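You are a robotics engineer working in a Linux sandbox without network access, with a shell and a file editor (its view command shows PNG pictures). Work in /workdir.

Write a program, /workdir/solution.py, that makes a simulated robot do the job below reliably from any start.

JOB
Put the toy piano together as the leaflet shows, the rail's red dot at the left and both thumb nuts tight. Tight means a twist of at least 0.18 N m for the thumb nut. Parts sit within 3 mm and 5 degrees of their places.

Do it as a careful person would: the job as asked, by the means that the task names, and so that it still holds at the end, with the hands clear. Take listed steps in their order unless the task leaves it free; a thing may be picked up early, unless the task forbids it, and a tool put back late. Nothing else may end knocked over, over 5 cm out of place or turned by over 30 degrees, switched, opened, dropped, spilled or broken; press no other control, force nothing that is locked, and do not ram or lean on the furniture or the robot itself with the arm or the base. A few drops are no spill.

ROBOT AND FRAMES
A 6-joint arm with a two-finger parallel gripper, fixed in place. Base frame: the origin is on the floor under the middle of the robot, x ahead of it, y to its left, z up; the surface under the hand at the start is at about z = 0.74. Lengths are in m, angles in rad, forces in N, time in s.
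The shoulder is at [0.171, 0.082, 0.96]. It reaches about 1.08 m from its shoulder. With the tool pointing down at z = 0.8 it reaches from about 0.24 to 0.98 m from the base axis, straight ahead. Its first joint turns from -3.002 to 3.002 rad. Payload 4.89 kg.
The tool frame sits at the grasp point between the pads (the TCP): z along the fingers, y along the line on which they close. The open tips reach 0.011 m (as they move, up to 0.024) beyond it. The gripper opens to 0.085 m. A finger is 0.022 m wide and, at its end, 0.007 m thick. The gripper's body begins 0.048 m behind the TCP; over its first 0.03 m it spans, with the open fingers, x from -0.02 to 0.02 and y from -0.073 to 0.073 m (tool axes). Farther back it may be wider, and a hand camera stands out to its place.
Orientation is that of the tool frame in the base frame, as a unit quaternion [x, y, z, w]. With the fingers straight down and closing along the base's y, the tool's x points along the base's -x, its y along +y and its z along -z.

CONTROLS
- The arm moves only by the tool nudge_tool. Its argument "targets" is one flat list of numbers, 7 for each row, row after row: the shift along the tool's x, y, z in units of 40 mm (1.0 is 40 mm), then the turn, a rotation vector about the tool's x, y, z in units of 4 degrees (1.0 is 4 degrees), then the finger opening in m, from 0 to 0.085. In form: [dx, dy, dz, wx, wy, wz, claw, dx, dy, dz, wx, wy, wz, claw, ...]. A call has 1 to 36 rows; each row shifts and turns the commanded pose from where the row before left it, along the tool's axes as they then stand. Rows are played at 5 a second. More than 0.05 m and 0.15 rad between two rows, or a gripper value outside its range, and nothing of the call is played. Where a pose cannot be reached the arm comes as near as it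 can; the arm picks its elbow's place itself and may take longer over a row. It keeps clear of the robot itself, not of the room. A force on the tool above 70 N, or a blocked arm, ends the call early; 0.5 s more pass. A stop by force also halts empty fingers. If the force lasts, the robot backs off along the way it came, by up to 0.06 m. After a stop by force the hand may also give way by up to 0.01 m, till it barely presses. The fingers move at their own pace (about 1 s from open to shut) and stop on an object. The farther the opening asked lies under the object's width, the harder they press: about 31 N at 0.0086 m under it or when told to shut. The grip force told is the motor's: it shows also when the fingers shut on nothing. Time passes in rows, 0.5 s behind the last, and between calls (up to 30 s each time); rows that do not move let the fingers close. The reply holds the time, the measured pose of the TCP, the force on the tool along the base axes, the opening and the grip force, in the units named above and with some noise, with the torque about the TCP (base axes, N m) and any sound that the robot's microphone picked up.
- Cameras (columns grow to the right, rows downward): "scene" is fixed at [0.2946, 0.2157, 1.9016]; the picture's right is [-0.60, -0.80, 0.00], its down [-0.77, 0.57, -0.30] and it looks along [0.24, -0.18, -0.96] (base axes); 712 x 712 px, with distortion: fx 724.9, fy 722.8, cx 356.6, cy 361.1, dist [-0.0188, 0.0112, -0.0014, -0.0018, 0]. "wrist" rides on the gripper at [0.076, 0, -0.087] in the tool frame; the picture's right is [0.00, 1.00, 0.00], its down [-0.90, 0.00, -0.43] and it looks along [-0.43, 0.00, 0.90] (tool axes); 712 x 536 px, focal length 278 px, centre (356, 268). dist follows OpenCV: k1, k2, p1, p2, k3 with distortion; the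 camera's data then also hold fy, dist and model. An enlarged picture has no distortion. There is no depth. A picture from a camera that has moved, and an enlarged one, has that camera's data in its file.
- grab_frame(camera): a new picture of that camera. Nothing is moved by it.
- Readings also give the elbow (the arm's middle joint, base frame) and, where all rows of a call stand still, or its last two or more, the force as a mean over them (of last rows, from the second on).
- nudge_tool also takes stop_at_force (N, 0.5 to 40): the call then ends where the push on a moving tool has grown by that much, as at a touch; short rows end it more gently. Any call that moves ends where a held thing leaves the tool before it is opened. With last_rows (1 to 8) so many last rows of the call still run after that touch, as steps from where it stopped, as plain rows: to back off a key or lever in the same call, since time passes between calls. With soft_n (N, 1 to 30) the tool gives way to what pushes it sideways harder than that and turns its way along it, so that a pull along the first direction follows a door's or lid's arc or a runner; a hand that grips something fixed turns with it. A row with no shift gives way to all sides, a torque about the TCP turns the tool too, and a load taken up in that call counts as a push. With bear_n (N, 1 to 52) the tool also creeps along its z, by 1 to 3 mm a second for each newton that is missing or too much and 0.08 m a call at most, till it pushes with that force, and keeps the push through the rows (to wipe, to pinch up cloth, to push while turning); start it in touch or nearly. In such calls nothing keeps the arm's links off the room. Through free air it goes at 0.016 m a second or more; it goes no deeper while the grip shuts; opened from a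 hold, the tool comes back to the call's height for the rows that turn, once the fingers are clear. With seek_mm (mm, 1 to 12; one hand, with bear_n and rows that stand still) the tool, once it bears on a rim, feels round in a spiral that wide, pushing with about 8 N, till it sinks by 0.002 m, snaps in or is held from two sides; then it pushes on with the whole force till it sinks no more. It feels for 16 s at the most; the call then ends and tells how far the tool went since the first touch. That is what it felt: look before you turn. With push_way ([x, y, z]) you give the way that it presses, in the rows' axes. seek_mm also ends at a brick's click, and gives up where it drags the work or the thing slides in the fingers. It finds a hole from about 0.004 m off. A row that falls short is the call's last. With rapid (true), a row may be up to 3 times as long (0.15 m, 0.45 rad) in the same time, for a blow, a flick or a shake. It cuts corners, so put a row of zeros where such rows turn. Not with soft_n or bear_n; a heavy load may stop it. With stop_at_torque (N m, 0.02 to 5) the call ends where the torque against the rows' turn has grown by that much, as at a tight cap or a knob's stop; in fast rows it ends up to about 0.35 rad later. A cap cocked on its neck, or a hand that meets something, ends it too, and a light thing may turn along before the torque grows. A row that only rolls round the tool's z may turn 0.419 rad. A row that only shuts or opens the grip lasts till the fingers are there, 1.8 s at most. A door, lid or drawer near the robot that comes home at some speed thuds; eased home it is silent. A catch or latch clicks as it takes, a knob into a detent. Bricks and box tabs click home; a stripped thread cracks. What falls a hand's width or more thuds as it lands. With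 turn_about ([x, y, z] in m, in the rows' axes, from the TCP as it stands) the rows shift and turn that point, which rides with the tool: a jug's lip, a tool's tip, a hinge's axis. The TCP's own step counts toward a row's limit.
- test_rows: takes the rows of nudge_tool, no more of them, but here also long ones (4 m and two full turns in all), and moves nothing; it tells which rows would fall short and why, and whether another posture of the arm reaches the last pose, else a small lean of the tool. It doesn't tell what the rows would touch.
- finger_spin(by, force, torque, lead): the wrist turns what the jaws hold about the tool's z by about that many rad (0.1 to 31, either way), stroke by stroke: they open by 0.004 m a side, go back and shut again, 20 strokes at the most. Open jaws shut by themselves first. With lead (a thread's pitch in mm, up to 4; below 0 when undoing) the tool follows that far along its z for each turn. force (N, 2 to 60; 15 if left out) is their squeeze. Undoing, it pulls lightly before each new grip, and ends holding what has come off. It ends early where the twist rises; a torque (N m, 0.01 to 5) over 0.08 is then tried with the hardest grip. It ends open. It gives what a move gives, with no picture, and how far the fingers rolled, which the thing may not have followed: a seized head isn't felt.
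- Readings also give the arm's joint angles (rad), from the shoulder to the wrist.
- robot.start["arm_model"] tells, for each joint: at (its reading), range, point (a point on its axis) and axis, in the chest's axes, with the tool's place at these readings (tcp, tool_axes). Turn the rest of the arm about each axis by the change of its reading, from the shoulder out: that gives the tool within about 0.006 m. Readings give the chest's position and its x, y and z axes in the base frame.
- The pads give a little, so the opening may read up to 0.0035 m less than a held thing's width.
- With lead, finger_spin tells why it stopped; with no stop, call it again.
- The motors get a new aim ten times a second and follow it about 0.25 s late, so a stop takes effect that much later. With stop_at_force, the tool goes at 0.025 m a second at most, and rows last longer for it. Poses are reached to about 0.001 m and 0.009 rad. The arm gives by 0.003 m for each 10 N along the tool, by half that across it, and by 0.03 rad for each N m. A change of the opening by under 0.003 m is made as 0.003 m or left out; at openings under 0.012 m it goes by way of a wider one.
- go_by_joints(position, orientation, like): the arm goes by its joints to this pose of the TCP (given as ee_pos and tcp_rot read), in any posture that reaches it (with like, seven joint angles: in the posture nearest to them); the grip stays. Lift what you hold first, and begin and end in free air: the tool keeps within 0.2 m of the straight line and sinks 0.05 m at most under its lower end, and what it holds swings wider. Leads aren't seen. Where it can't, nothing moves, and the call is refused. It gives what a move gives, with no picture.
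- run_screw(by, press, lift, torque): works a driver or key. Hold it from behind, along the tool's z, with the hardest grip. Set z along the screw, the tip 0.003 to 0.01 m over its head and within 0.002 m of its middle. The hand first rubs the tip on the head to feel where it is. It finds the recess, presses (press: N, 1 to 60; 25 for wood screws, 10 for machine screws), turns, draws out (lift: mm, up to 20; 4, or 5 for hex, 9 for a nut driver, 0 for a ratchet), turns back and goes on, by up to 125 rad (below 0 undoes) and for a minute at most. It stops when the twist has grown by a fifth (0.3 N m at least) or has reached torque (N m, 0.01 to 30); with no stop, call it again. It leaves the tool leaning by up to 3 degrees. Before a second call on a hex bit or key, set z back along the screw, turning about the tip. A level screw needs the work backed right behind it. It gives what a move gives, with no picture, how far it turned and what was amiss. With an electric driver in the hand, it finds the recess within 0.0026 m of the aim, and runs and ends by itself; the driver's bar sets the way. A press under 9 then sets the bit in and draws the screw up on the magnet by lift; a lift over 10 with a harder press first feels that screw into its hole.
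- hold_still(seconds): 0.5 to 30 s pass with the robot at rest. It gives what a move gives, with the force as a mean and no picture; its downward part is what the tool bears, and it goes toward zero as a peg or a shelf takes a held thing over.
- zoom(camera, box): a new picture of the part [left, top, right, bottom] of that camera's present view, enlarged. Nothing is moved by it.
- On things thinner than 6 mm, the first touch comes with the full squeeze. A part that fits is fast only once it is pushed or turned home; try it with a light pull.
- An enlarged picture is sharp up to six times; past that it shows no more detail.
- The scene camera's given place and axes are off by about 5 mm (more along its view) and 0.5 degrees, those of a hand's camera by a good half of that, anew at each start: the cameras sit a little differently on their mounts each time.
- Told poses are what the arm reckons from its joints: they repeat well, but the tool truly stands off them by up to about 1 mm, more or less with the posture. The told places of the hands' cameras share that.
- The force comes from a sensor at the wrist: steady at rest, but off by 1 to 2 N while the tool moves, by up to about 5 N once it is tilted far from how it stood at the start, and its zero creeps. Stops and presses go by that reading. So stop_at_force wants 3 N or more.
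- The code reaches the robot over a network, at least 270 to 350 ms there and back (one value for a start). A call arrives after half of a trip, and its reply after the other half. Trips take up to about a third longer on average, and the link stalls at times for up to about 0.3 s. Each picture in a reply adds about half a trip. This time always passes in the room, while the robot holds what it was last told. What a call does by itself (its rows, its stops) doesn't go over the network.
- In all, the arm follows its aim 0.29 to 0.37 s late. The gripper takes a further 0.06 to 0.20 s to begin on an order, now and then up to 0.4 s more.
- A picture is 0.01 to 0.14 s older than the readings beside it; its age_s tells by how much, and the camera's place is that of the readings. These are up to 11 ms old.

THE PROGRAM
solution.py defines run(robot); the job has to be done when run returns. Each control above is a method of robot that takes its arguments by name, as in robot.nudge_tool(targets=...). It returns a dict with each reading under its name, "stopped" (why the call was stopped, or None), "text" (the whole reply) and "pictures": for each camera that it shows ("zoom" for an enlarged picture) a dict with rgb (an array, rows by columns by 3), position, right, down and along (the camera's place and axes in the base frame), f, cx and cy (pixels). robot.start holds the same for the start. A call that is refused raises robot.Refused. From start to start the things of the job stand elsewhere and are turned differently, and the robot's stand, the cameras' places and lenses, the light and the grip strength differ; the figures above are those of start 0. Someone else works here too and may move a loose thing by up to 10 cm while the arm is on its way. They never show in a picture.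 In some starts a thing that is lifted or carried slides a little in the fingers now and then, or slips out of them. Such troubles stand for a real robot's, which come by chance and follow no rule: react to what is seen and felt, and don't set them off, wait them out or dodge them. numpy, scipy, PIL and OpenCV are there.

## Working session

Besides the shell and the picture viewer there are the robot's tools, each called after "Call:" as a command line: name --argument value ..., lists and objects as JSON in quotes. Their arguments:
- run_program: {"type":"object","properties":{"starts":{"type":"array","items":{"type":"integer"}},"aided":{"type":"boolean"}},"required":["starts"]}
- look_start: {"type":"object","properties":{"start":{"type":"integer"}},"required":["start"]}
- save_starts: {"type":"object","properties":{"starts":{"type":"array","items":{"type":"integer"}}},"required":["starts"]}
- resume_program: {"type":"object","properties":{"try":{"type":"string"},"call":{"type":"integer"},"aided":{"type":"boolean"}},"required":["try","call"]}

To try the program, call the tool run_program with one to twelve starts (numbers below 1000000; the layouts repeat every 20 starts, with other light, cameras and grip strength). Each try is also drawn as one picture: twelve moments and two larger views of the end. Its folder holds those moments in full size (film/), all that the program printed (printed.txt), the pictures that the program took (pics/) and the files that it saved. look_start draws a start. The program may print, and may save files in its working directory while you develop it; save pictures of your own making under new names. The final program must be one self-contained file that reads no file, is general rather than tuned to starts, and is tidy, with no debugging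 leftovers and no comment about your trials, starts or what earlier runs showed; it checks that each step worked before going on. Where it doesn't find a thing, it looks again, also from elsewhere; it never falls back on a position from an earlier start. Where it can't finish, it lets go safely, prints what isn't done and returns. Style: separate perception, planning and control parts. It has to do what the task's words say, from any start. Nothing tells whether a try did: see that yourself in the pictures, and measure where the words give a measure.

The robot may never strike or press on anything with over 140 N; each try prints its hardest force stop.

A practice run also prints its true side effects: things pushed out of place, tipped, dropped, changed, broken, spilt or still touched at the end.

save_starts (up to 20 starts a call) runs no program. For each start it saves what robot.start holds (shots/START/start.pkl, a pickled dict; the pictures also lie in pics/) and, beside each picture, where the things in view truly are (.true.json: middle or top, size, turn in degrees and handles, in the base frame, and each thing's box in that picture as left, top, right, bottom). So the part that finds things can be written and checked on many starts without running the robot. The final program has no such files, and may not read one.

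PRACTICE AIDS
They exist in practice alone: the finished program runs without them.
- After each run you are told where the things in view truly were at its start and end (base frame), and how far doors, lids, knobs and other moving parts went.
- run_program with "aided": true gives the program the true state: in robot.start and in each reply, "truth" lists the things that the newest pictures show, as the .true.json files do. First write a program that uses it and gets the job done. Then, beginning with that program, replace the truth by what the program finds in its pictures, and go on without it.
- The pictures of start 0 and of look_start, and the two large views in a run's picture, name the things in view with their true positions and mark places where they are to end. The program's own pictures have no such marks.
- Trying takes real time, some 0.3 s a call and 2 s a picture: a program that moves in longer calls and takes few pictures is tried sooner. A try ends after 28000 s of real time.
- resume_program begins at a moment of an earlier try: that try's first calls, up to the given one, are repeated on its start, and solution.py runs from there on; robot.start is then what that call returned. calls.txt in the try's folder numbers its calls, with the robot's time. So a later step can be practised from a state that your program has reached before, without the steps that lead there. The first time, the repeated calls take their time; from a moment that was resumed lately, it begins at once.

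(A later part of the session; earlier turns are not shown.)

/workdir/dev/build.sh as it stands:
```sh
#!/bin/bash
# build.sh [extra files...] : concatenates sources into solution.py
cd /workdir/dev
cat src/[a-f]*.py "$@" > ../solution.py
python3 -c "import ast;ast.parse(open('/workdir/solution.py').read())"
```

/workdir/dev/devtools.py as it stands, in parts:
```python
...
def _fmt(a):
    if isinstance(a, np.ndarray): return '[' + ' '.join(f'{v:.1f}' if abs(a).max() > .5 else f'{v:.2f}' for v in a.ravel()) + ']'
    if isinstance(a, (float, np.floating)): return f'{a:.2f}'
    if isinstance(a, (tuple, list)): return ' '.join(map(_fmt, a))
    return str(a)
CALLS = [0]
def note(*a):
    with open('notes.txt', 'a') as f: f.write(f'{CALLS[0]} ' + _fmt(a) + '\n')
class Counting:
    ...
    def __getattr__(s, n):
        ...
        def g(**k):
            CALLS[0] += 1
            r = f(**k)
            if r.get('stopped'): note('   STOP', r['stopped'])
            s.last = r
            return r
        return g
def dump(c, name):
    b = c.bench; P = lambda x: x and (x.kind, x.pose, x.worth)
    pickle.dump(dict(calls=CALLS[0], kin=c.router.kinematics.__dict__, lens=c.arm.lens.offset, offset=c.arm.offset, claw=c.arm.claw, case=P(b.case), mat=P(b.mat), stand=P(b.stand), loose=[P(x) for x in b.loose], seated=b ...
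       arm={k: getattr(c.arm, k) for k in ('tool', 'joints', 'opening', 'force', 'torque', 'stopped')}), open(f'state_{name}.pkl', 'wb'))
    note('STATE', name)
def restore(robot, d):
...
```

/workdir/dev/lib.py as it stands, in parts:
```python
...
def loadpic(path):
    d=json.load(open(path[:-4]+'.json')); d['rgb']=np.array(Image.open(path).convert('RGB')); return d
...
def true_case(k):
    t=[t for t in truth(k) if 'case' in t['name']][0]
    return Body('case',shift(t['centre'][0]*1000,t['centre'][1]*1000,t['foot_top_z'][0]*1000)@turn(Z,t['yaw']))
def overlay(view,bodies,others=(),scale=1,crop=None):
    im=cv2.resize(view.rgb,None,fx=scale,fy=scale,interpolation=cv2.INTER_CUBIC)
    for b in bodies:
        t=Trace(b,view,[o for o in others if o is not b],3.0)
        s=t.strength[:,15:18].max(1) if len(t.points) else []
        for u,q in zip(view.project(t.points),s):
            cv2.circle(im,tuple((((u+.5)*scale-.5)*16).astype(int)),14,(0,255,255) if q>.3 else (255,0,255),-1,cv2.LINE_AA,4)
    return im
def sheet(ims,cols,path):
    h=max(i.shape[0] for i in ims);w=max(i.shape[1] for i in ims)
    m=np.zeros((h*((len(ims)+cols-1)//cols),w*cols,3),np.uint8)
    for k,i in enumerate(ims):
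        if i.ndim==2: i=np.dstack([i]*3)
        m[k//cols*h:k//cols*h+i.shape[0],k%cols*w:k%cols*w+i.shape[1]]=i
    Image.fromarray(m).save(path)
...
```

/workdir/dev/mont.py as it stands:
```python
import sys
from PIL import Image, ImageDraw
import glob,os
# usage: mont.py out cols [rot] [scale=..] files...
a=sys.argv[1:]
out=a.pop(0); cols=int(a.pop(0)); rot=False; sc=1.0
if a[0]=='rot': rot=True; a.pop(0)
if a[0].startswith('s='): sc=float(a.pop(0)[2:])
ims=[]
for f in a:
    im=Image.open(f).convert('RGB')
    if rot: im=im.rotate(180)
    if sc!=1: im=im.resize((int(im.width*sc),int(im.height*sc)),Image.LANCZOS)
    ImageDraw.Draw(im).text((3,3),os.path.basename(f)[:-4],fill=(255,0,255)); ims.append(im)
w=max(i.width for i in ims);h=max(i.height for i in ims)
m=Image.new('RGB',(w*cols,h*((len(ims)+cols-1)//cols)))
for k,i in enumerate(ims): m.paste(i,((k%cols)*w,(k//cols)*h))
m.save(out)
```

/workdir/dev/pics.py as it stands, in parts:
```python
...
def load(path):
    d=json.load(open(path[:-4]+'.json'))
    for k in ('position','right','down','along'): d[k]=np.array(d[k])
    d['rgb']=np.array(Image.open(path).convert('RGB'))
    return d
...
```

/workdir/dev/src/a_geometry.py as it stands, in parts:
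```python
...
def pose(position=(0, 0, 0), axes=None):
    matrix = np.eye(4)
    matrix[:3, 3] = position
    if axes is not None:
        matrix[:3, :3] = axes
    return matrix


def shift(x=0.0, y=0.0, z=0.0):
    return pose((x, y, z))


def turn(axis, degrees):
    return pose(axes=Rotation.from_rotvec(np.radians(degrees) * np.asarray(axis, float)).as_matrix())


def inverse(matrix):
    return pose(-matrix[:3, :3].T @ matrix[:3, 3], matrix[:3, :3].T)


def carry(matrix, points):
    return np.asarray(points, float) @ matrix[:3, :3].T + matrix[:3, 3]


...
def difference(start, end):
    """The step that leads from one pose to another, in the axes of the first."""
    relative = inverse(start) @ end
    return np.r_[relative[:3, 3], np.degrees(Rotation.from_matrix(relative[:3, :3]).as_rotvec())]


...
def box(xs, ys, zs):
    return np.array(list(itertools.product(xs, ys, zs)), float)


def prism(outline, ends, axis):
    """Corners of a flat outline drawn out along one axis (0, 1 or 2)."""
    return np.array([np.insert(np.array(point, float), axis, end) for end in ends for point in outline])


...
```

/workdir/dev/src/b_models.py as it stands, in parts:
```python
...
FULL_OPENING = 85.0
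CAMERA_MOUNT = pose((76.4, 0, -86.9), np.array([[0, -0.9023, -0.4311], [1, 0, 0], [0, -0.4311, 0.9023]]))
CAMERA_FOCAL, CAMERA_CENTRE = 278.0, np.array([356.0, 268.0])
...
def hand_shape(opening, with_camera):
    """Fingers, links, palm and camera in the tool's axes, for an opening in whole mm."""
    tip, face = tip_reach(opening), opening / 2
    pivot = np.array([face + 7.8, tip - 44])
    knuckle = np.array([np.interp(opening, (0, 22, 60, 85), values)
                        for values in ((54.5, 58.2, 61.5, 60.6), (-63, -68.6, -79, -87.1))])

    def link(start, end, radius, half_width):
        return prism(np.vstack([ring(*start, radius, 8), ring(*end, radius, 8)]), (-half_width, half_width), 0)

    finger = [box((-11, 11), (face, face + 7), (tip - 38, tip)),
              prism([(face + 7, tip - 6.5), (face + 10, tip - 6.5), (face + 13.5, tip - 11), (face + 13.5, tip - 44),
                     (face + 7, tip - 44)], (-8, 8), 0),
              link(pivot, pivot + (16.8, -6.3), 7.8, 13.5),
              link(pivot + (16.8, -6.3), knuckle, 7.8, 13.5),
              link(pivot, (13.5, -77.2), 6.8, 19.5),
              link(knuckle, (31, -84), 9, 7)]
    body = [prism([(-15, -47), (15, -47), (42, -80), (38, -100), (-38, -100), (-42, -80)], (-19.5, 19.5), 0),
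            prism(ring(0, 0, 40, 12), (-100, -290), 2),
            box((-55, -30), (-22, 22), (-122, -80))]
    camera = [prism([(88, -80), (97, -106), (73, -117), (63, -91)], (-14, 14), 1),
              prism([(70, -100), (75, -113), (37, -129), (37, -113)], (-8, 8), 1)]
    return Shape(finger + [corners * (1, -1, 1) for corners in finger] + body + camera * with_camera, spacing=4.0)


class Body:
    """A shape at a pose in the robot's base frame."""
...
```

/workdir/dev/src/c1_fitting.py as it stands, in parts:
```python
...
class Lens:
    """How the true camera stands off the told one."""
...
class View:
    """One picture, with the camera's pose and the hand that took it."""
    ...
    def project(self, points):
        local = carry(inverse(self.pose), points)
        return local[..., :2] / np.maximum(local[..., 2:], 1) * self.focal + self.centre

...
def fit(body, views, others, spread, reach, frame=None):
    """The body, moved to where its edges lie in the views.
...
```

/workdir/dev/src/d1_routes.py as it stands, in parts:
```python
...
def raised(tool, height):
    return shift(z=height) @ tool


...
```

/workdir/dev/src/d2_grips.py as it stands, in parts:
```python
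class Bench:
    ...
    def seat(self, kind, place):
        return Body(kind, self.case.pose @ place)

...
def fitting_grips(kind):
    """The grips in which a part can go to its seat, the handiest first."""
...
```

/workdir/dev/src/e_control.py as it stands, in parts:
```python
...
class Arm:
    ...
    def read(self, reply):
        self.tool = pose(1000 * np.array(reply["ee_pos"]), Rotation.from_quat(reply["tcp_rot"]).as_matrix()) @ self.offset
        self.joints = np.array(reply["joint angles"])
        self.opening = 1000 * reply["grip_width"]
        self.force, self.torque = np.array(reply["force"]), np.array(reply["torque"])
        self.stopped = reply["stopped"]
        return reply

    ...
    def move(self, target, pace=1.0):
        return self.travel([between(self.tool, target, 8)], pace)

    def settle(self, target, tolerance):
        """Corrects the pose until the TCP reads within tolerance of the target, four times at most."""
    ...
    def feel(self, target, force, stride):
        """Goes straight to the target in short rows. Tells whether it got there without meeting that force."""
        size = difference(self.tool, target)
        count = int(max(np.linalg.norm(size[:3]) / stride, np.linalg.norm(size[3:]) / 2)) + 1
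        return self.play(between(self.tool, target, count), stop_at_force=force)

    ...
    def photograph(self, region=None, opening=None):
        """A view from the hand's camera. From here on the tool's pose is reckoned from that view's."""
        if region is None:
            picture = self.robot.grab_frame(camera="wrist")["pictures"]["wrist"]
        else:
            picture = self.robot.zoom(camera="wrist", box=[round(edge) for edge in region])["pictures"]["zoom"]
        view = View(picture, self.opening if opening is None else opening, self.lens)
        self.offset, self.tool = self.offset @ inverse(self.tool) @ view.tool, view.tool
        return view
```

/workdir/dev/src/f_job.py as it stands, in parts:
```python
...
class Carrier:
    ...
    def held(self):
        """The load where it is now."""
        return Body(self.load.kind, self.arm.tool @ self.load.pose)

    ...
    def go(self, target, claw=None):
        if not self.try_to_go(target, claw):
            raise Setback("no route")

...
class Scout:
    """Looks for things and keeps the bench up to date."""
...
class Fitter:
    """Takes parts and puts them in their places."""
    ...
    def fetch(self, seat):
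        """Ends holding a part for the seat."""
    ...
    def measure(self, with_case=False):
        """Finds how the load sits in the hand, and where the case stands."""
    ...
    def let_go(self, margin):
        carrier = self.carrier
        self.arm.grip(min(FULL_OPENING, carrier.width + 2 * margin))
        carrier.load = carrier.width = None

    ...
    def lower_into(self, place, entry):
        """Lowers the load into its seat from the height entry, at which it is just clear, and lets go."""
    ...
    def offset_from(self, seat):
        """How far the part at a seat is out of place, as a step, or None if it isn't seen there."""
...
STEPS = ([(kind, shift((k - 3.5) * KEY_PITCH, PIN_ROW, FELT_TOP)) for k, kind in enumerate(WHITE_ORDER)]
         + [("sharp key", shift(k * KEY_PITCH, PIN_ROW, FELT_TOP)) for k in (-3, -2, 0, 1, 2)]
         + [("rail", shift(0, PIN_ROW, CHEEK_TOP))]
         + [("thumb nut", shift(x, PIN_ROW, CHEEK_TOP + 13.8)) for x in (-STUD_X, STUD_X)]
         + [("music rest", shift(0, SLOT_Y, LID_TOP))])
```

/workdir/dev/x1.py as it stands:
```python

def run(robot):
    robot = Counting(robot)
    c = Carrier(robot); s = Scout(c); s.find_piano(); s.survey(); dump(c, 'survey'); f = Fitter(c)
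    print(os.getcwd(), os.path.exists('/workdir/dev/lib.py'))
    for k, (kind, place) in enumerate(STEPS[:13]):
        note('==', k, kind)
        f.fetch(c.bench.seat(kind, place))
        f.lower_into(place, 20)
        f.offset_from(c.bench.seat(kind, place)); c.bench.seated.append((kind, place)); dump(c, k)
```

Call:
run_program --starts '[0]'

```text
start 0: the program crashed; ended at 102 s after 47 calls; force stops 0; side effects: none; picture: runs/010_start0/film.png
truly, at the start (base frame, m): toy piano case middle [0.629, 0.025, 0.819], turned -90.0 degrees; right-notched piano key middle [0.565, -0.194, 0.757], turned -88.0 degrees; twin-notched piano key middle [0.563, 0.19, 0.757], turned -92.0 degrees; left-notched piano key middle [0.562, 0.348, 0.757], turned -88.0 degrees; right-notched piano key middle [0.563, 0.243, 0.757], turned -92.0 degrees; twin-notched piano key middle [0.566, -0.3, 0.757], turned -88.0 degrees; twin-notched piano key middle [0.562, 0.296, 0.757], turned -92.0 degrees; left-notched piano key middle [0.565, -0.141, 0.757], turned -88.0 degrees; plain piano key middle [0.565, -0.246, 0.757], turned -92.0 degrees; sharp piano key middle [0.395, 0.413, 0.754], turned 124.0 degrees; sharp piano key middle [0.588, 0.41, 0.763], turned 94.0 degrees; sharp piano key middle [0.562, 0.471, 0.763], turned -89.0 degrees; sharp piano key middle [0.389, -0.266, 0.754], turned -145.0 degrees; sharp piano key middle [0.531, -0.4, 0.763], turned -77.0 degrees; key rail middle [0.689, -0.303, 0.756], turned -84.0 degrees; music rest middle [0.678, 0.265, 0.787], turned -90.0 degrees
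truly, at the end (base frame, m): toy piano case middle [0.629, 0.025, 0.819], turned -90.0 degrees; right-notched piano key middle [0.565, -0.194, 0.757], turned -88.0 degrees; twin-notched piano key middle [0.563, 0.19, 0.757], turned -92.0 degrees; left-notched piano key middle [0.562, 0.348, 0.757], turned -88.0 degrees; right-notched piano key middle [0.563, 0.243, 0.757], turned -92.0 degrees; twin-notched piano key middle [0.566, -0.3, 0.757], turned -88.0 degrees; twin-notched piano key middle [0.562, 0.296, 0.757], turned -92.0 degrees; left-notched piano key middle [0.565, -0.141, 0.757], turned -88.0 degrees; plain piano key middle [0.565, -0.246, 0.757], turned -92.0 degrees; sharp piano key middle [0.395, 0.413, 0.754], turned 124.0 degrees; sharp piano key middle [0.588, 0.41, 0.763], turned 94.0 degrees; sharp piano key middle [0.562, 0.471, 0.763], turned -89.0 degrees; sharp piano key middle [0.389, -0.266, 0.754], turned -145.0 degrees; sharp piano key middle [0.531, -0.4, 0.763], turned -77.0 degrees; key rail middle [0.689, -0.303, 0.756], turned -84.0 degrees; music rest middle [0.678, 0.265, 0.787], turned -90.0 degrees
/workdir/runs/010_start0 True
Traceback (most recent call last):
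  File "solution.py", line 1528, in run
    f.fetch(c.bench.seat(kind, place))
    ~~~~~~~^^^^^^^^^^^^^^^^^^^^^^^^^^^
  File "solution.py", line 1381, in fetch
    self.take(same, plan.grip, same.pose @ inverse(plan.body.pose) @ plan.tool)
    ~~~~~~~~~^^^^^^^^^^^^^^^^^^^^^^^^^^^^^^^^^^^^^^^^^^^^^^^^^^^^^^^^^^^^^^^^^^
  File "solution.py", line 1401, in take
    raise Setback("the grip failed")
<run_path>.Setback: the grip failed
```

```bash
cd /workdir; cat runs/010_start0/notes.txt; tail -12 runs/010_start0/calls.txt | cut -c1-260; ls runs/010_start0/pics | tail -3
```

```text
12 case 0.77 [0.5 1.1 -7.2 -0.1 0.3 0.2]
36 found 16
36 STATE survey
36 == 0 right-notched key
38 seen right-notched key 0.97 [0.6 -0.6 1.4 -0.1 -1.5 0.1]
45 take [-0.8 -0.0 -11.2 0.0 -0.0 0.0] -9.10 [-0.40 0.40 0.00]
36 60.8 s zoom
37 89.1 s nudge_tool
38 89.4 s zoom
39 91.5 s nudge_tool
40 92.5 s nudge_tool
41 93.7 s nudge_tool
42 94.8 s nudge_tool
43 96.1 s nudge_tool
44 97.2 s nudge_tool
45 98.8 s nudge_tool
46 100.3 s nudge_tool
47 101.4 s nudge_tool
045_zoom.png
048_zoom.json
048_zoom.png
```

```bash
cd /workdir; python3 - <<'E'
p='dev/devtools.py'; s=open(p).read()
s=s.replace("            s.last = r\n","""            s.last = r
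            if 'ee_pos' in r:
                t = np.array(k.get('targets', [0] * 7)).reshape(-1, 7)
                with open('trace.txt', 'a') as o: o.write(f'{CALLS[0]} {n} ' + _fmt((len(t), t[:, :3].sum(0) * 40, t[:, 3:6].sum(0) * 4, t[-1, 6] * 1000, '->', np.array(r['ee_pos']) * 1000, r['grip_width'] * 1000, np.array(r['force']), np.array(r['torque']), r['stopped'])) + str({a: b for a, b in k.items() if a != 'targets'}) + '\\n')
                with open('texts.txt', 'a') as o: o.write(f'{CALLS[0]} ' + r['text'] + '\\n')
""")
s+='''
def resumed(robot):
    return restore(robot, pickle.load(open(open('/workdir/dev/resume.txt').read().strip(), 'rb')))
'''
open(p,'w').write(s)
E
cat > dev/x2.py <<'E'

def run(robot):
    robot = Counting(robot); c = resumed(robot); s = Scout(c); f = Fitter(c)
    for k, (kind, place) in list(enumerate(STEPS[:13]))[len(c.bench.seated):]:
        note('==', k, kind)
        f.fetch(c.bench.seat(kind, place))
        f.lower_into(place, 20)
        f.offset_from(c.bench.seat(kind, place)); c.bench.seated.append((kind, place)); dump(c, k)
E
echo /workdir/runs/010_start0/state_survey.pkl > dev/resume.txt; dev/build.sh devtools.py x2.py; ls runs/010_start0; head -3 runs/010_start0/calls.txt
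```

```text
calls.txt
film
film.png
notes.txt
pics
printed.txt
solution.py
state_survey.pkl
1 2.4 s nudge_tool
2 2.7 s grab_frame
3 7.3 s nudge_tool
```

Call:
resume_program --try "010_start0" --call 36

```text
start 0: the program crashed; ended at 78 s after 11 calls; force stops 0; side effects: none; picture: runs/011_start0/film.png
truly, at the start (base frame, m): toy piano case middle [0.629, 0.025, 0.819], turned -90.0 degrees; right-notched piano key middle [0.565, -0.194, 0.757], turned -88.0 degrees; twin-notched piano key middle [0.563, 0.19, 0.757], turned -92.0 degrees; left-notched piano key middle [0.562, 0.348, 0.757], turned -88.0 degrees; right-notched piano key middle [0.563, 0.243, 0.757], turned -92.0 degrees; twin-notched piano key middle [0.566, -0.3, 0.757], turned -88.0 degrees; twin-notched piano key middle [0.562, 0.296, 0.757], turned -92.0 degrees; left-notched piano key middle [0.565, -0.141, 0.757], turned -88.0 degrees; plain piano key middle [0.565, -0.246, 0.757], turned -92.0 degrees; sharp piano key middle [0.395, 0.413, 0.754], turned 124.0 degrees; sharp piano key middle [0.588, 0.41, 0.763], turned 94.0 degrees; sharp piano key middle [0.562, 0.471, 0.763], turned -89.0 degrees; sharp piano key middle [0.389, -0.266, 0.754], turned -145.0 degrees; sharp piano key middle [0.531, -0.4, 0.763], turned -77.0 degrees; key rail middle [0.689, -0.303, 0.756], turned -84.0 degrees; music rest middle [0.678, 0.265, 0.787], turned -90.0 degrees
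truly, at the end (base frame, m): toy piano case middle [0.629, 0.025, 0.819], turned -90.0 degrees; right-notched piano key middle [0.565, -0.194, 0.757], turned -88.0 degrees; twin-notched piano key middle [0.563, 0.19, 0.757], turned -92.0 degrees; left-notched piano key middle [0.562, 0.348, 0.757], turned -88.0 degrees; right-notched piano key middle [0.563, 0.243, 0.757], turned -92.0 degrees; twin-notched piano key middle [0.566, -0.3, 0.757], turned -88.0 degrees; twin-notched piano key middle [0.562, 0.296, 0.757], turned -92.0 degrees; left-notched piano key middle [0.565, -0.141, 0.757], turned -88.0 degrees; plain piano key middle [0.565, -0.246, 0.757], turned -92.0 degrees; sharp piano key middle [0.395, 0.413, 0.754], turned 124.0 degrees; sharp piano key middle [0.588, 0.41, 0.763], turned 94.0 degrees; sharp piano key middle [0.562, 0.471, 0.763], turned -89.0 degrees; sharp piano key middle [0.389, -0.266, 0.754], turned -145.0 degrees; sharp piano key middle [0.531, -0.4, 0.763], turned -77.0 degrees; key rail middle [0.689, -0.303, 0.756], turned -84.0 degrees; music rest middle [0.678, 0.265, 0.787], turned -90.0 degrees
Traceback (most recent call last):
  File "solution.py", line 1533, in run
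    f.fetch(c.bench.seat(kind, place))
    ~~~~~~~^^^^^^^^^^^^^^^^^^^^^^^^^^^
  File "solution.py", line 1381, in fetch
    self.take(same, plan.grip, same.pose @ inverse(plan.body.pose) @ plan.tool)
    ~~~~~~~~~^^^^^^^^^^^^^^^^^^^^^^^^^^^^^^^^^^^^^^^^^^^^^^^^^^^^^^^^^^^^^^^^^^
  File "solution.py", line 1401, in take
    raise Setback("the grip failed")
<run_path>.Setback: the grip failed
```

```bash
cd /workdir; cat runs/011_start0/trace.txt; tail -4 runs/011_start0/texts.txt | cut -c1-700
```

```text
37 nudge_tool 17 [272.6 591.2 155.0] [0.4 -4.4 2.4] 40.20 -> [535.6 245.9 838.1] 40.00 [0.2 -0.6 0.4] [0.11 0.03 0.02] None{}
39 nudge_tool 3 [1.2 -1.0 30.9] [-0.7 0.1 -0.4] 40.20 -> [533.4 244.6 807.1] 40.00 [-0.10 0.00 0.40] [0.00 -0.01 0.03] None{}
40 nudge_tool 1 [-0.1 -0.0 3.0] [0.07 0.04 0.11] 40.20 -> [533.6 244.5 804.1] 40.00 [0.00 0.40 0.10] [-0.07 0.00 0.02] None{'stop_at_force': 8}
41 nudge_tool 1 [-0.1 0.0 2.3] [0.07 0.04 0.11] 40.20 -> [534.3 243.9 802.3] 40.00 [0.1 0.1 0.8] [0.00 0.01 0.01] None{}
42 nudge_tool 1 [0.0 0.6 2.1] [0.07 0.04 0.11] 40.20 -> [534.2 245.3 800.4] 40.00 [-0.20 0.20 0.40] [-0.02 -0.04 0.01] None{}
43 nudge_tool 1 [0.0 -0.8 1.8] [0.07 0.04 0.11] 40.20 -> [534.3 243.8 798.2] 40.00 [-0.20 0.20 0.10] [-0.01 -0.02 0.01] None{}
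44 nudge_tool 1 [0.0 0.7 1.6] [0.18 0.04 -0.35] 40.20 -> [533.7 244.9 796.2] 40.00 [-0.3 -0.3 0.6] [0.04 -0.05 0.02] None{}
45 nudge_tool 1 [0.00 0.00 0.00] [-0.00 -0.00 -0.00] 13.20 -> [533.7 244.9 796.2] 13.10 [-0.40 -0.30 0.40] [0.04 -0.05 0.01] None{}
46 nudge_tool 1 [0.00 0.00 0.00] [0.00 -0.00 -0.00] 23.10 -> [533.7 244.9 796.2] 23.20 [-0.50 -0.10 0.30] [0.01 -0.07 0.02] None{}
47 nudge_tool 1 [-0.0 -0.1 -0.7] [-0.00 -0.00 -0.00] 23.10 -> [533.7 244.8 797.5] 23.20 [-0.50 -0.10 0.10] [0.02 -0.07 0.02] None{}
elbow: [0.2302, 0.046, 1.347]
joints allow a turn about the tool's z of: [2.793, -3.316]
chest position: [-0.0001, -0.0002, 0.9602]
chest axes: [[1.0, 0.0, 0.0], [0.0, 1.0, 0.0], [0.0, 0.0, 1.0]]
```

```bash
cd /workdir; sed -n 22,36p dev/src/e_control.py; grep -n "^def \|^class " solution.py | awk -F'[ (:]' '{print $3}' | sort | uniq -d; cat > /tmp/t.py <<'E'
exec(open('/workdir/dev/lib.py').read())
d=pickle.load(open('/workdir/runs/010_start0/state_survey.pkl','rb')); print(d['offset'], np.linalg.svd(d['offset'][:3,:3])[1], np.linalg.svd(d['arm']['tool'][:3,:3])[1])
E
python3 /tmp/t.py
```

```text
        self.stopped = reply["stopped"]
        return reply

    def play(self, poses, claws=None, **options):
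        """One row for each pose. Tells whether all rows ran."""
        claws = [self.claw] * len(poses) if claws is None else claws
        rows = [np.r_[difference(a, b) / (40, 40, 40, 4, 4, 4), claw / 1000]
                for a, b, claw in zip([self.tool] + poses, poses, claws)]
        self.claw = claws[-1]
        for start in range(0, len(rows), self.CALL_ROWS):
            targets = np.ravel(rows[start:start + self.CALL_ROWS]).tolist()
            self.read(self.robot.nudge_tool(targets=targets, **options))
            if self.stopped:
                return False
        return True
[[ 0.37 -0.   -0.    0.05]
 [-0.    1.   -0.    0.82]
 [ 0.    0.    0.37  0.02]
 [ 0.    0.    0.    1.  ]] [1.   0.37 0.37] [1. 1. 1.]
```

```bash
cd /workdir; python3 - <<'E'
p='dev/src/e_control.py'; s=open(p).read()
s=s.replace("""        self.tool = pose(1000 * np.array(reply["ee_pos"]), Rotation.from_quat(reply["tcp_rot"]).as_matrix()) @ self.offset
""","""        self.reading = pose(1000 * np.array(reply["ee_pos"]), Rotation.from_quat(reply["tcp_rot"]).as_matrix())
        self.tool = self.reading @ self.offset
""").replace("self.offset @ inverse(self.tool) @ view.tool, view.tool","inverse(self.reading) @ view.tool, view.tool")
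open(p,'w').write(s)
p='dev/src/b_models.py'; s=open(p).read()
s=s.replace("pose((76.4, 0, -86.9), np.array([[0, -0.9023, -0.4311], [1, 0, 0], [0, -0.4311, 0.9023]]))","shift(76.4, 0, -86.9) @ turn(Y, -25.537) @ turn(Z, 90)")
open(p,'w').write(s)
p='dev/devtools.py'; s=open(p).read()
s=s.replace("('tool', 'joints',","('tool', 'reading', 'joints',")
open(p,'w').write(s)
E
python3 -c "
exec(open('/workdir/dev/lib.py').read()); print(CAMERA_MOUNT*100)"; dev/build.sh devtools.py x1.py
```

```text
[[    0.     -90.23   -43.11  7640.  ]
 [  100.       0.       0.       0.  ]
 [    0.     -43.11    90.23 -8690.  ]
 [    0.       0.       0.     100.  ]]
```

Call:
run_program --starts '[0]'

```text
start 0: the program crashed; ended at 128 s after 63 calls; force stops 0; side effects: tp white4 is still touched; picture: runs/012_start0/film.png
truly, at the start (base frame, m): toy piano case middle [0.629, 0.025, 0.819], turned -90.0 degrees; right-notched piano key middle [0.565, -0.194, 0.757], turned -88.0 degrees; twin-notched piano key middle [0.563, 0.19, 0.757], turned -92.0 degrees; left-notched piano key middle [0.562, 0.348, 0.757], turned -88.0 degrees; right-notched piano key middle [0.563, 0.243, 0.757], turned -92.0 degrees; twin-notched piano key middle [0.566, -0.3, 0.757], turned -88.0 degrees; twin-notched piano key middle [0.562, 0.296, 0.757], turned -92.0 degrees; left-notched piano key middle [0.565, -0.141, 0.757], turned -88.0 degrees; plain piano key middle [0.565, -0.246, 0.757], turned -92.0 degrees; sharp piano key middle [0.395, 0.413, 0.754], turned 124.0 degrees; sharp piano key middle [0.588, 0.41, 0.763], turned 94.0 degrees; sharp piano key middle [0.562, 0.471, 0.763], turned -89.0 degrees; sharp piano key middle [0.389, -0.266, 0.754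], turned -145.0 degrees; sharp piano key middle [0.531, -0.4, 0.763], turned -77.0 degrees; key rail middle [0.689, -0.303, 0.756], turned -84.0 degrees; music rest middle [0.678, 0.265, 0.787], turned -90.0 degrees
truly, at the end (base frame, m): toy piano case middle [0.629, 0.025, 0.819], turned -90.0 degrees; right-notched piano key middle [0.565, -0.194, 0.757], turned -88.0 degrees; twin-notched piano key middle [0.563, 0.19, 0.757], turned -92.0 degrees; left-notched piano key middle [0.562, 0.348, 0.757], turned -88.0 degrees; right-notched piano key middle [0.594, 0.108, 0.798], turned -89.0 degrees; twin-notched piano key middle [0.566, -0.3, 0.757], turned -88.0 degrees; twin-notched piano key middle [0.563, 0.296, 0.757], turned -92.0 degrees; left-notched piano key middle [0.565, -0.141, 0.757], turned -88.0 degrees; plain piano key middle [0.565, -0.246, 0.757], turned -92.0 degrees; sharp piano key middle [0.395, 0.413, 0.754], turned 124.0 degrees; sharp piano key middle [0.588, 0.41, 0.763], turned 94.0 degrees; sharp piano key middle [0.562, 0.471, 0.763], turned -89.0 degrees; sharp piano key middle [0.389, -0.266, 0.754], turned -145.0 degrees; sharp piano key middle [0.531, -0.4, 0.763], turned -77.0 degrees; key rail middle [0.689, -0.303, 0.756], turned -84.0 degrees; music rest middle [0.678, 0.265, 0.787], turned -90.0 degrees
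/workdir/runs/012_start0 True
Traceback (most recent call last):
  File "solution.py", line 1537, in run
    f.lower_into(place, 20)
    ~~~~~~~~~~~~^^^^^^^^^^^
  File "solution.py", line 1470, in lower_into
    raise Setback("it doesn't go in")
<run_path>.Setback: it doesn't go in
```

```bash
cd /workdir; cat runs/012_start0/notes.txt; tail -27 runs/012_start0/trace.txt | head -16; ls runs/012_start0/pics | tail -22 | grep png; cd runs/012_start0/pics; python3 /workdir/dev/mont.py /tmp/m.png 3 s=.7 $(ls *zoom.png | tail -9 | head -3)
```

```text
12 case 0.77 [0.5 1.2 -7.2 -0.1 0.3 0.2]
36 found 17
36 STATE survey
36 == 0 right-notched key
38 seen right-notched key 0.98 [0.2 -0.8 0.4 -0.8 0.3 -0.0]
41 take [0.09 -0.00 0.14 -0.00 0.41 -0.00] 0.10 [-0.1 -0.2 0.6]
44   held 0.82 [0.5 -0.0 -0.5 -0.3 -1.1 -0.0] [-0.50 0.20 -0.20]
44   case 0.54 [-0.23 0.06 -0.02 -0.00 -0.00 0.15]
45   aim [0.2 0.0 20.9 0.4 0.0 -0.2]
46    STOP stopped in row 6: the force on the tool changed by as much as was asked; the commanded pose now lies on the row's line, as far along as the tool got
46   low False 9.00 [-0.1 -0.7 15.4 -0.3 -0.1 -0.3] [-0.30 0.10 0.00] [-0.01 -0.03 0.02]
47   held 0.83 [-0.2 -0.0 -0.2 0.1 -2.9 0.1] [-0.30 0.10 0.00]
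47   lifted [-0.5 -0.7 14.3] [-0.1 0.3 19.9]
49   held 0.84 [0.17 -0.01 -0.44 -0.09 -0.35 0.06] [-0.50 0.30 -0.20]
49   case 0.55 [-0.06 0.18 -0.02 0.00 0.00 -0.05]
50   aim [0.3 -0.0 20.5 0.4 -0.1 -0.2]
51    STOP stopped in row 7: the force on the tool changed by as much as was asked; the commanded pose now lies on the row's line, as far along as the tool got
51   low False 10.00 [0.4 -1.0 13.6 -0.0 0.2 -0.2] [-1.1 0.3 0.9] [-0.04 -0.05 0.02]
52   held 0.75 [-0.3 0.0 0.1 -0.0 -2.1 -0.0] [-1.1 0.3 0.9]
52   lifted [0.1 -1.0 12.7] [0.5 -0.3 17.1]
54   held 0.84 [0.25 -0.00 -0.28 -0.12 -0.17 0.06] [-0.40 0.00 -0.50]
54   case 0.55 [-0.21 0.02 -0.02 0.00 -0.00 -0.01]
55   aim [0.6 -0.3 20.1 -0.2 -0.0 -0.2]
56    STOP stopped in row 6: the force on the tool changed by as much as was asked; the commanded pose now lies on the row's line, as far along as the tool got
56   low False 11.00 [0.2 -1.4 12.8 -0.3 -0.0 -0.2] [-0.9 -0.6 0.7] [0.04 -0.08 0.01]
57   held 0.82 [-0.1 0.0 -0.3 -0.2 -2.5 0.2] [-0.9 -0.6 0.7]
57   lifted [-0.3 -1.4 12.5] [0.5 -0.5 17.2]
59   held 0.84 [0.01 -0.06 -0.16 -0.02 0.10 -0.04] [-1.0 -0.4 -0.7]
59   case 0.54 [-0.02 -0.11 -0.01 0.00 -0.00 0.04]
60   aim [-0.5 0.1 21.0 0.5 0.0 0.2]
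61    STOP stopped in row 6: the force on the tool changed by as much as was asked; the commanded pose now lies on the row's line, as far along as the tool got
61   low False 12.00 [0.1 -0.2 13.8 -0.0 -0.1 0.1] [-1.4 -0.3 0.4] [0.01 -0.17 0.01]
62   held 0.83 [-0.2 0.0 0.2 -0.1 -1.7 -0.1] [-1.4 -0.3 0.4]
62   lifted [-0.2 -0.6 12.6] [0.4 0.0 16.0]
19 nudge_tool 8 [-5.0 -259.4 -0.2] [-0.11 0.13 0.11] 85.00 -> [468.0 -365.8 984.9] 85.10 [-0.6 0.5 -0.3] [-0.06 -0.08 0.00] None{}
21 nudge_tool 6 [-150.1 -90.2 -14.1] [0.01 -0.24 -0.26] 85.00 -> [620.3 -454.2 985.4] 85.10 [-0.7 -0.2 0.1] [0.02 -0.11 0.00] None{}
23 nudge_tool 8 [2.6 239.5 0.7] [0.22 0.10 0.25] 85.00 -> [617.9 -214.8 985.2] 85.10 [-0.6 -0.2 0.0] [0.06 -0.10 -0.01] None{}
25 nudge_tool 13 [-0.3 480.1 -0.7] [0.02 0.17 -0.34] 85.00 -> [614.2 265.8 985.4] 85.10 [-0.9 -0.4 0.1] [0.07 -0.16 0.00] None{}
27 nudge_tool 8 [-4.0 239.2 -1.0] [0.02 -0.39 0.08] 85.00 -> [613.8 505.5 986.1] 85.10 [-0.6 -0.8 0.1] [0.13 -0.12 -0.01] None{}
29 nudge_tool 6 [-150.6 -89.6 -12.1] [-0.15 0.44 0.06] 85.00 -> [765.3 414.9 984.7] 85.10 [-0.40 -0.50 0.00] [0.07 -0.08 0.01] None{}
31 nudge_tool 7 [1.1 -199.6 -0.7] [-0.15 -0.37 0.06] 85.00 -> [766.3 216.3 984.7] 85.10 [-0.50 -0.30 0.30] [0.04 -0.07 0.01] None{}
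33 nudge_tool 11 [1.1 -380.4 -1.3] [0.27 0.01 0.17] 85.00 -> [767.1 -165.1 985.5] 85.10 [-0.50 -0.20 0.00] [0.04 -0.07 0.01] None{}
35 nudge_tool 7 [-2.1 -199.2 0.0] [-0.20 0.14 -0.39] 85.00 -> [769.4 -363.9 985.3] 85.10 [-0.30 -0.50 0.20] [0.08 -0.06 -0.02] None{}
37 nudge_tool 17 [274.1 590.9 153.6] [0.7 -5.2 2.3] 40.20 -> [533.3 246.1 840.4] 40.00 [-0.1 -0.1 0.6] [0.03 -0.03 0.01] None{}
39 nudge_tool 3 [-1.2 -0.8 33.0] [-0.3 0.7 0.2] 40.20 -> [533.9 245.0 807.6] 40.00 [-0.2 -0.1 0.6] [0.02 -0.04 0.02] None{}
40 nudge_tool 5 [-0.4 -0.3 22.2] [0.18 0.27 -0.23] 40.20 -> [534.0 243.8 785.3] 40.00 [-0.40 0.20 0.50] [-0.01 -0.07 0.00] None{'stop_at_force': 8}
41 nudge_tool 1 [0.00 0.00 0.00] [0.00 0.00 0.00] 13.20 -> [534.0 243.8 785.4] 22.30 [-0.1 -0.2 0.6] [0.04 -0.04 0.00] None{}
42 nudge_tool 4 [0.5 -0.3 -25.0] [0.00 0.00 0.00] 13.20 -> [534.7 244.0 810.5] 22.30 [-0.10 -0.20 -0.40] [0.06 0.00 -0.01] None{}
43 nudge_tool 12 [-31.8 -137.1 -23.5] [-0.7 -0.7 -1.9] 13.20 -> [564.8 107.1 834.6] 22.30 [-0.50 0.20 -0.20] [-0.02 -0.07 0.00] None{}
45 nudge_tool 5 [-1.5 0.3 16.0] [0.1 1.1 -0.1] 13.20 -> [565.8 107.4 818.9] 22.30 [-0.20 0.10 0.20] [-0.01 -0.03 0.03] None{'stop_at_force': 5}
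043_zoom.png
045_zoom.png
048_zoom.png
056_zoom.png
059_zoom.png
062_zoom.png
065_zoom.png
068_zoom.png
071_zoom.png
074_zoom.png
077_zoom.png
```

View /tmp/m.png

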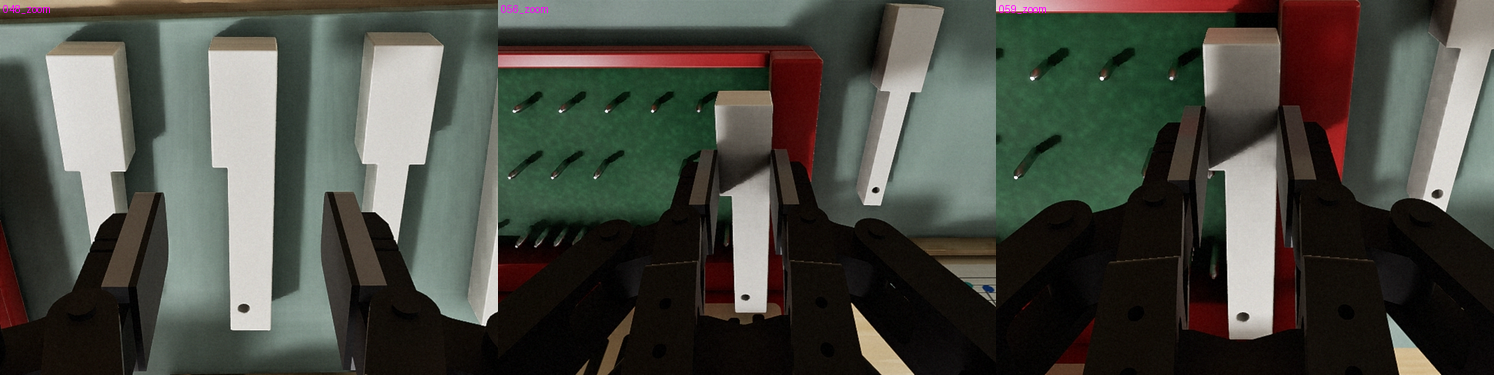

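```bash
cd /workdir; cat > /tmp/t.py <<'E'
exec(open('/workdir/dev/lib.py').read())
R='/workdir/runs/012_start0/'
d=pickle.load(open(R+'state_survey.pkl','rb')); lens=Lens(); lens.offset=d['lens']; case=Body('case',d['case'][1]); print(case.pose, true_case(0).pose)
ims=[]
for f in ('056','077'):
    v=View(loadpic(R+f'pics/{f}_zoom.png'),22.2,lens)
    g=[g for g in fitting_grips('right-notched key')][0]
    b=Body('right-notched key',v.tool@inverse(g.tool)); b=fit(b,[v],[case],(3,.5,2,1.5,8,1.5),12,v.tool@shift(z=20))
    print(difference(case.pose,b.pose))
    im=overlay(v,[case,b],[case,b],scale=1.4)
    pins=[(x,y,z) for y,z,xs in ((13,32.2,list((np.arange(8)-3.5)*23.5)+[-70.5,-47,0,23.5,47]),(-76,28,(np.arange(8)-3.5)*23.5),(-38,32.2,[-70.5,-47,0,23.5,47])) for x in xs]
    for u in v.project(carry(case.pose,pins)): cv2.circle(im,tuple((((u+.5)*1.4-.5)*16).astype(int)),50,(255,255,0),1,cv2.LINE_AA,4)
    ims.append(im)
sheet(ims,2,'/tmp/m.png')
E
python3 /tmp/t.py
```

```text
[[  0.     1.     0.   629.48]
 [ -1.     0.    -0.    25.8 ]
 [ -0.    -0.     1.   748.97]
 [  0.     0.     0.     1.  ]] [[  0.   1.   0. 629.]
 [ -1.   0.   0.  25.]
 [  0.   0.   1. 749.]
 [  0.   0.   0.   1.]]
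[-82.25  12.28  53.69   1.29   0.12   0.08]
[-82.6   13.11  29.7    1.12  -0.46   0.28]
```

View /tmp/m.png

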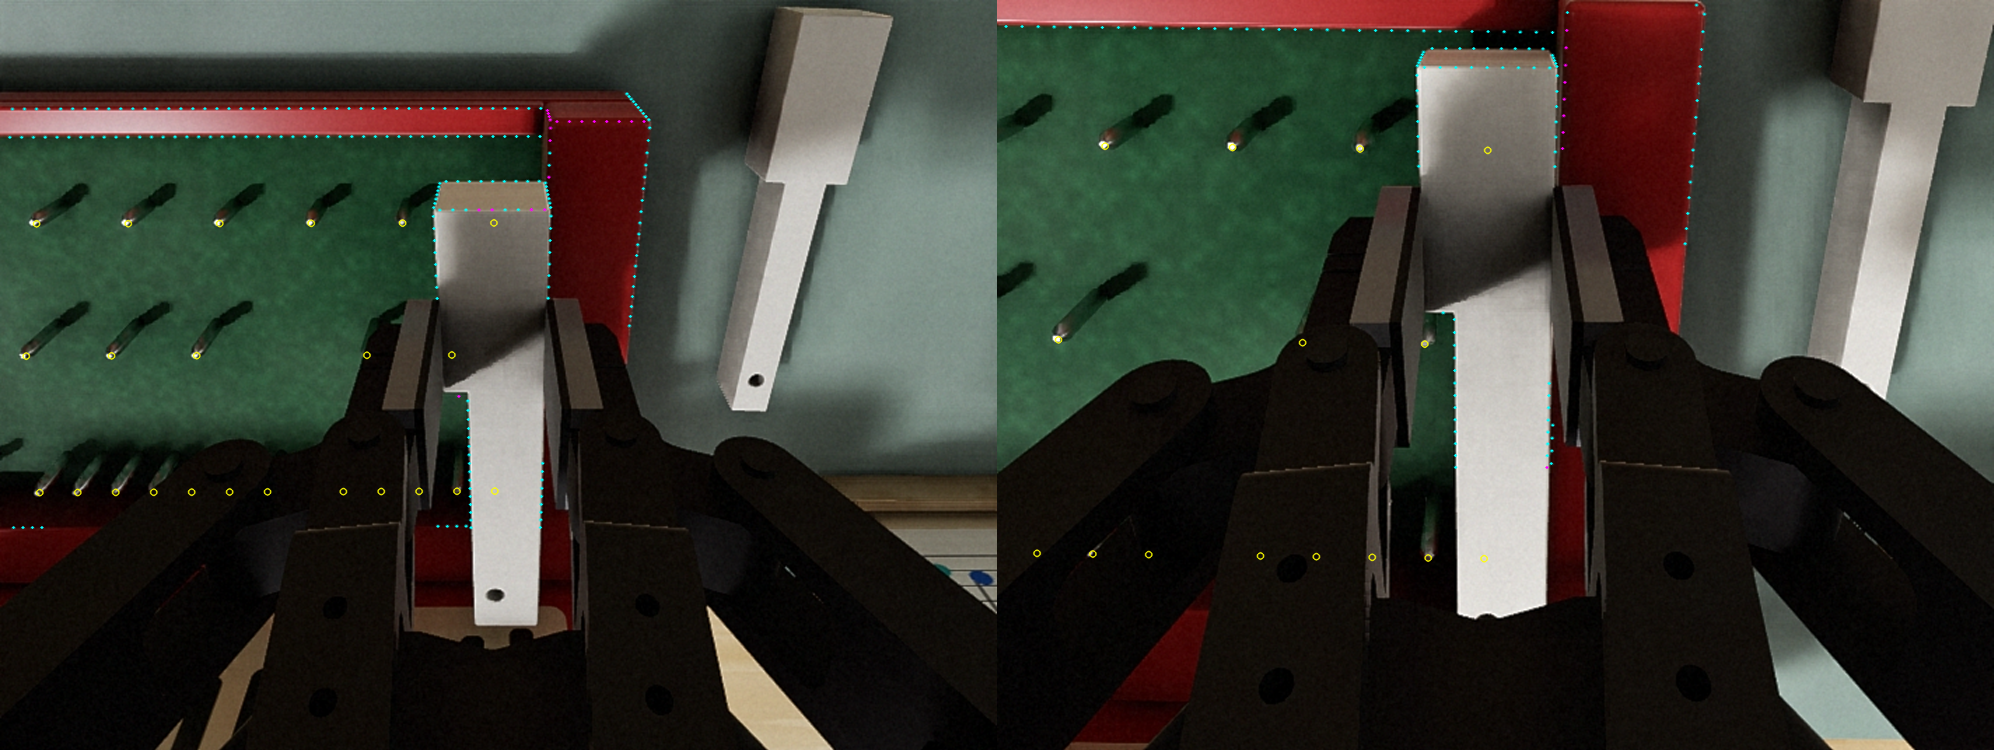

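```bash
cd /workdir; cat > /tmp/t.py <<'E'
exec(open('/workdir/dev/lib.py').read())
R='/workdir/runs/012_start0/'
d=pickle.load(open(R+'state_survey.pkl','rb')); lens=Lens(); lens.offset=d['lens']
v=View(loadpic(R+f'pics/056_zoom.png'),22.2,lens)
cam=inverse(v.tool)@v.pose
for px in ((493,642),(475,633),(420,630)):
    r=cam[:3,:3]@np.r_[(np.array(px)/1.4-v.centre)/v.focal,1]
    print(px,[ (cam[:3,3]+r*(x-cam[0,3])/r[0]).round(1) for x in (19.5,12,0)])
E
python3 /tmp/t.py
```

```text
(493, 642) [array([ 19.5,   0.2, -56.3]), array([ 12. ,   0.1, -51.5]), array([  0. ,   0.1, -43.9])]
(475, 633) [array([ 19.5,  -1.5, -55.5]), array([ 12. ,  -1.7, -50.6]), array([  0. ,  -2.1, -42.7])]
(420, 630) [array([ 19.5,  -6.7, -55.1]), array([ 12. ,  -7.6, -50.2]), array([  0. ,  -9. , -42.3])]
```

```bash
cd /workdir; python3 - <<'E'
p='dev/src/b_models.py'; s=open(p).read()
s=s.replace("""    body = [prism([(-15, -47), (15, -47), (42, -80), (38, -100), (-38, -100), (-42, -80)], (-19.5, 19.5), 0),
""","""    palm = [(7, 15, -47.5), (19.5, 21, -55.5), (19.5, 42, -80), (19.5, 38, -100)]
    body = [np.vstack([box((-x, x), (-y, y), [z]) for x, y, z in palm]),
""")
open(p,'w').write(s)
E
cat > dev/x2.py <<'E'

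def run(robot):
    robot = Counting(robot); c = resumed(robot); s = Scout(c); f = Fitter(c); arm = c.arm; bench = c.bench
    def over(height):
        return raised(bench.case.pose @ place @ inverse(c.load.pose), height)
    for k, (kind, place) in list(enumerate(STEPS[:4]))[len(c.bench.seated):]:
        note('==', k, kind)
        f.fetch(c.bench.seat(kind, place))
        c.go(over(35)); f.measure(True); dump(c, f'held{k}')
        arm.feel(over(19), 5, 4); arm.settle(over(19), 0.5); f.measure(True)
        note("  aim", difference(bench.case.pose @ place, c.held.pose))
        for h in (17, 16, 15, 14):
            arm.move(over(h)); note("  at", difference(bench.case.pose @ place, c.held.pose), arm.force, arm.torque)
        f.measure(); note("  at", difference(bench.case.pose @ place, c.held.pose))
        f.let_go(2.5); arm.move(arm.tool @ shift(z=-45), 0.4)
        f.offset_from(c.bench.seat(kind, place)); c.bench.seated.append((kind, place)); dump(c, k)
E
echo /workdir/runs/012_start0/state_survey.pkl > dev/resume.txt; dev/build.sh devtools.py x2.py
```

```text
(no output)
```

Call:
resume_program --try "012_start0" --call 36

```text
start 0: the program crashed; ended at 151 s after 63 calls; force stops 0; side effects: none; picture: runs/013_start0/film.png
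truly, at the start (base frame, m): toy piano case middle [0.629, 0.025, 0.819], turned -90.0 degrees; right-notched piano key middle [0.565, -0.194, 0.757], turned -88.0 degrees; twin-notched piano key middle [0.563, 0.19, 0.757], turned -92.0 degrees; left-notched piano key middle [0.562, 0.348, 0.757], turned -88.0 degrees; right-notched piano key middle [0.563, 0.243, 0.757], turned -92.0 degrees; twin-notched piano key middle [0.566, -0.3, 0.757], turned -88.0 degrees; twin-notched piano key middle [0.562, 0.296, 0.757], turned -92.0 degrees; left-notched piano key middle [0.565, -0.141, 0.757], turned -88.0 degrees; plain piano key middle [0.565, -0.246, 0.757], turned -92.0 degrees; sharp piano key middle [0.395, 0.413, 0.754], turned 124.0 degrees; sharp piano key middle [0.588, 0.41, 0.763], turned 94.0 degrees; sharp piano key middle [0.562, 0.471, 0.763], turned -89.0 degrees; sharp piano key middle [0.389, -0.266, 0.754], turned -145.0 degrees; sharp piano key middle [0.531, -0.4, 0.763], turned -77.0 degrees; key rail middle [0.689, -0.303, 0.756], turned -84.0 degrees; music rest middle [0.678, 0.265, 0.787], turned -90.0 degrees
truly, at the end (base frame, m): toy piano case middle [0.63, 0.025, 0.819], turned -90.0 degrees; right-notched piano key middle [0.565, -0.194, 0.757], turned -88.0 degrees; twin-notched piano key middle [0.595, 0.084, 0.773], turned -90.0 degrees; left-notched piano key middle [0.562, 0.348, 0.757], turned -88.0 degrees; right-notched piano key middle [0.595, 0.108, 0.773], turned -90.0 degrees; twin-notched piano key middle [0.566, -0.3, 0.757], turned -88.0 degrees; twin-notched piano key middle [0.563, 0.296, 0.757], turned -92.0 degrees; left-notched piano key middle [0.595, 0.061, 0.773], turned -90.0 degrees; plain piano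 key middle [0.565, -0.246, 0.757], turned -92.0 degrees; sharp piano key middle [0.395, 0.413, 0.754], turned 124.0 degrees; sharp piano key middle [0.588, 0.41, 0.763], turned 94.0 degrees; sharp piano key middle [0.562, 0.471, 0.763], turned -89.0 degrees; sharp piano key middle [0.389, -0.266, 0.754], turned -145.0 degrees; sharp piano key middle [0.531, -0.4, 0.763], turned -77.0 degrees; key rail middle [0.689, -0.303, 0.756], turned -84.0 degrees; music rest middle [0.678, 0.265, 0.787], turned -90.0 degrees
Traceback (most recent call last):
  File "solution.py", line 1537, in run
    f.fetch(c.bench.seat(kind, place))
    ~~~~~~~^^^^^^^^^^^^^^^^^^^^^^^^^^^
  File "solution.py", line 1370, in fetch
    raise Setback(f"no way to take a {seat.kind}")
<run_path>.Setback: no way to take a right-notched key
```

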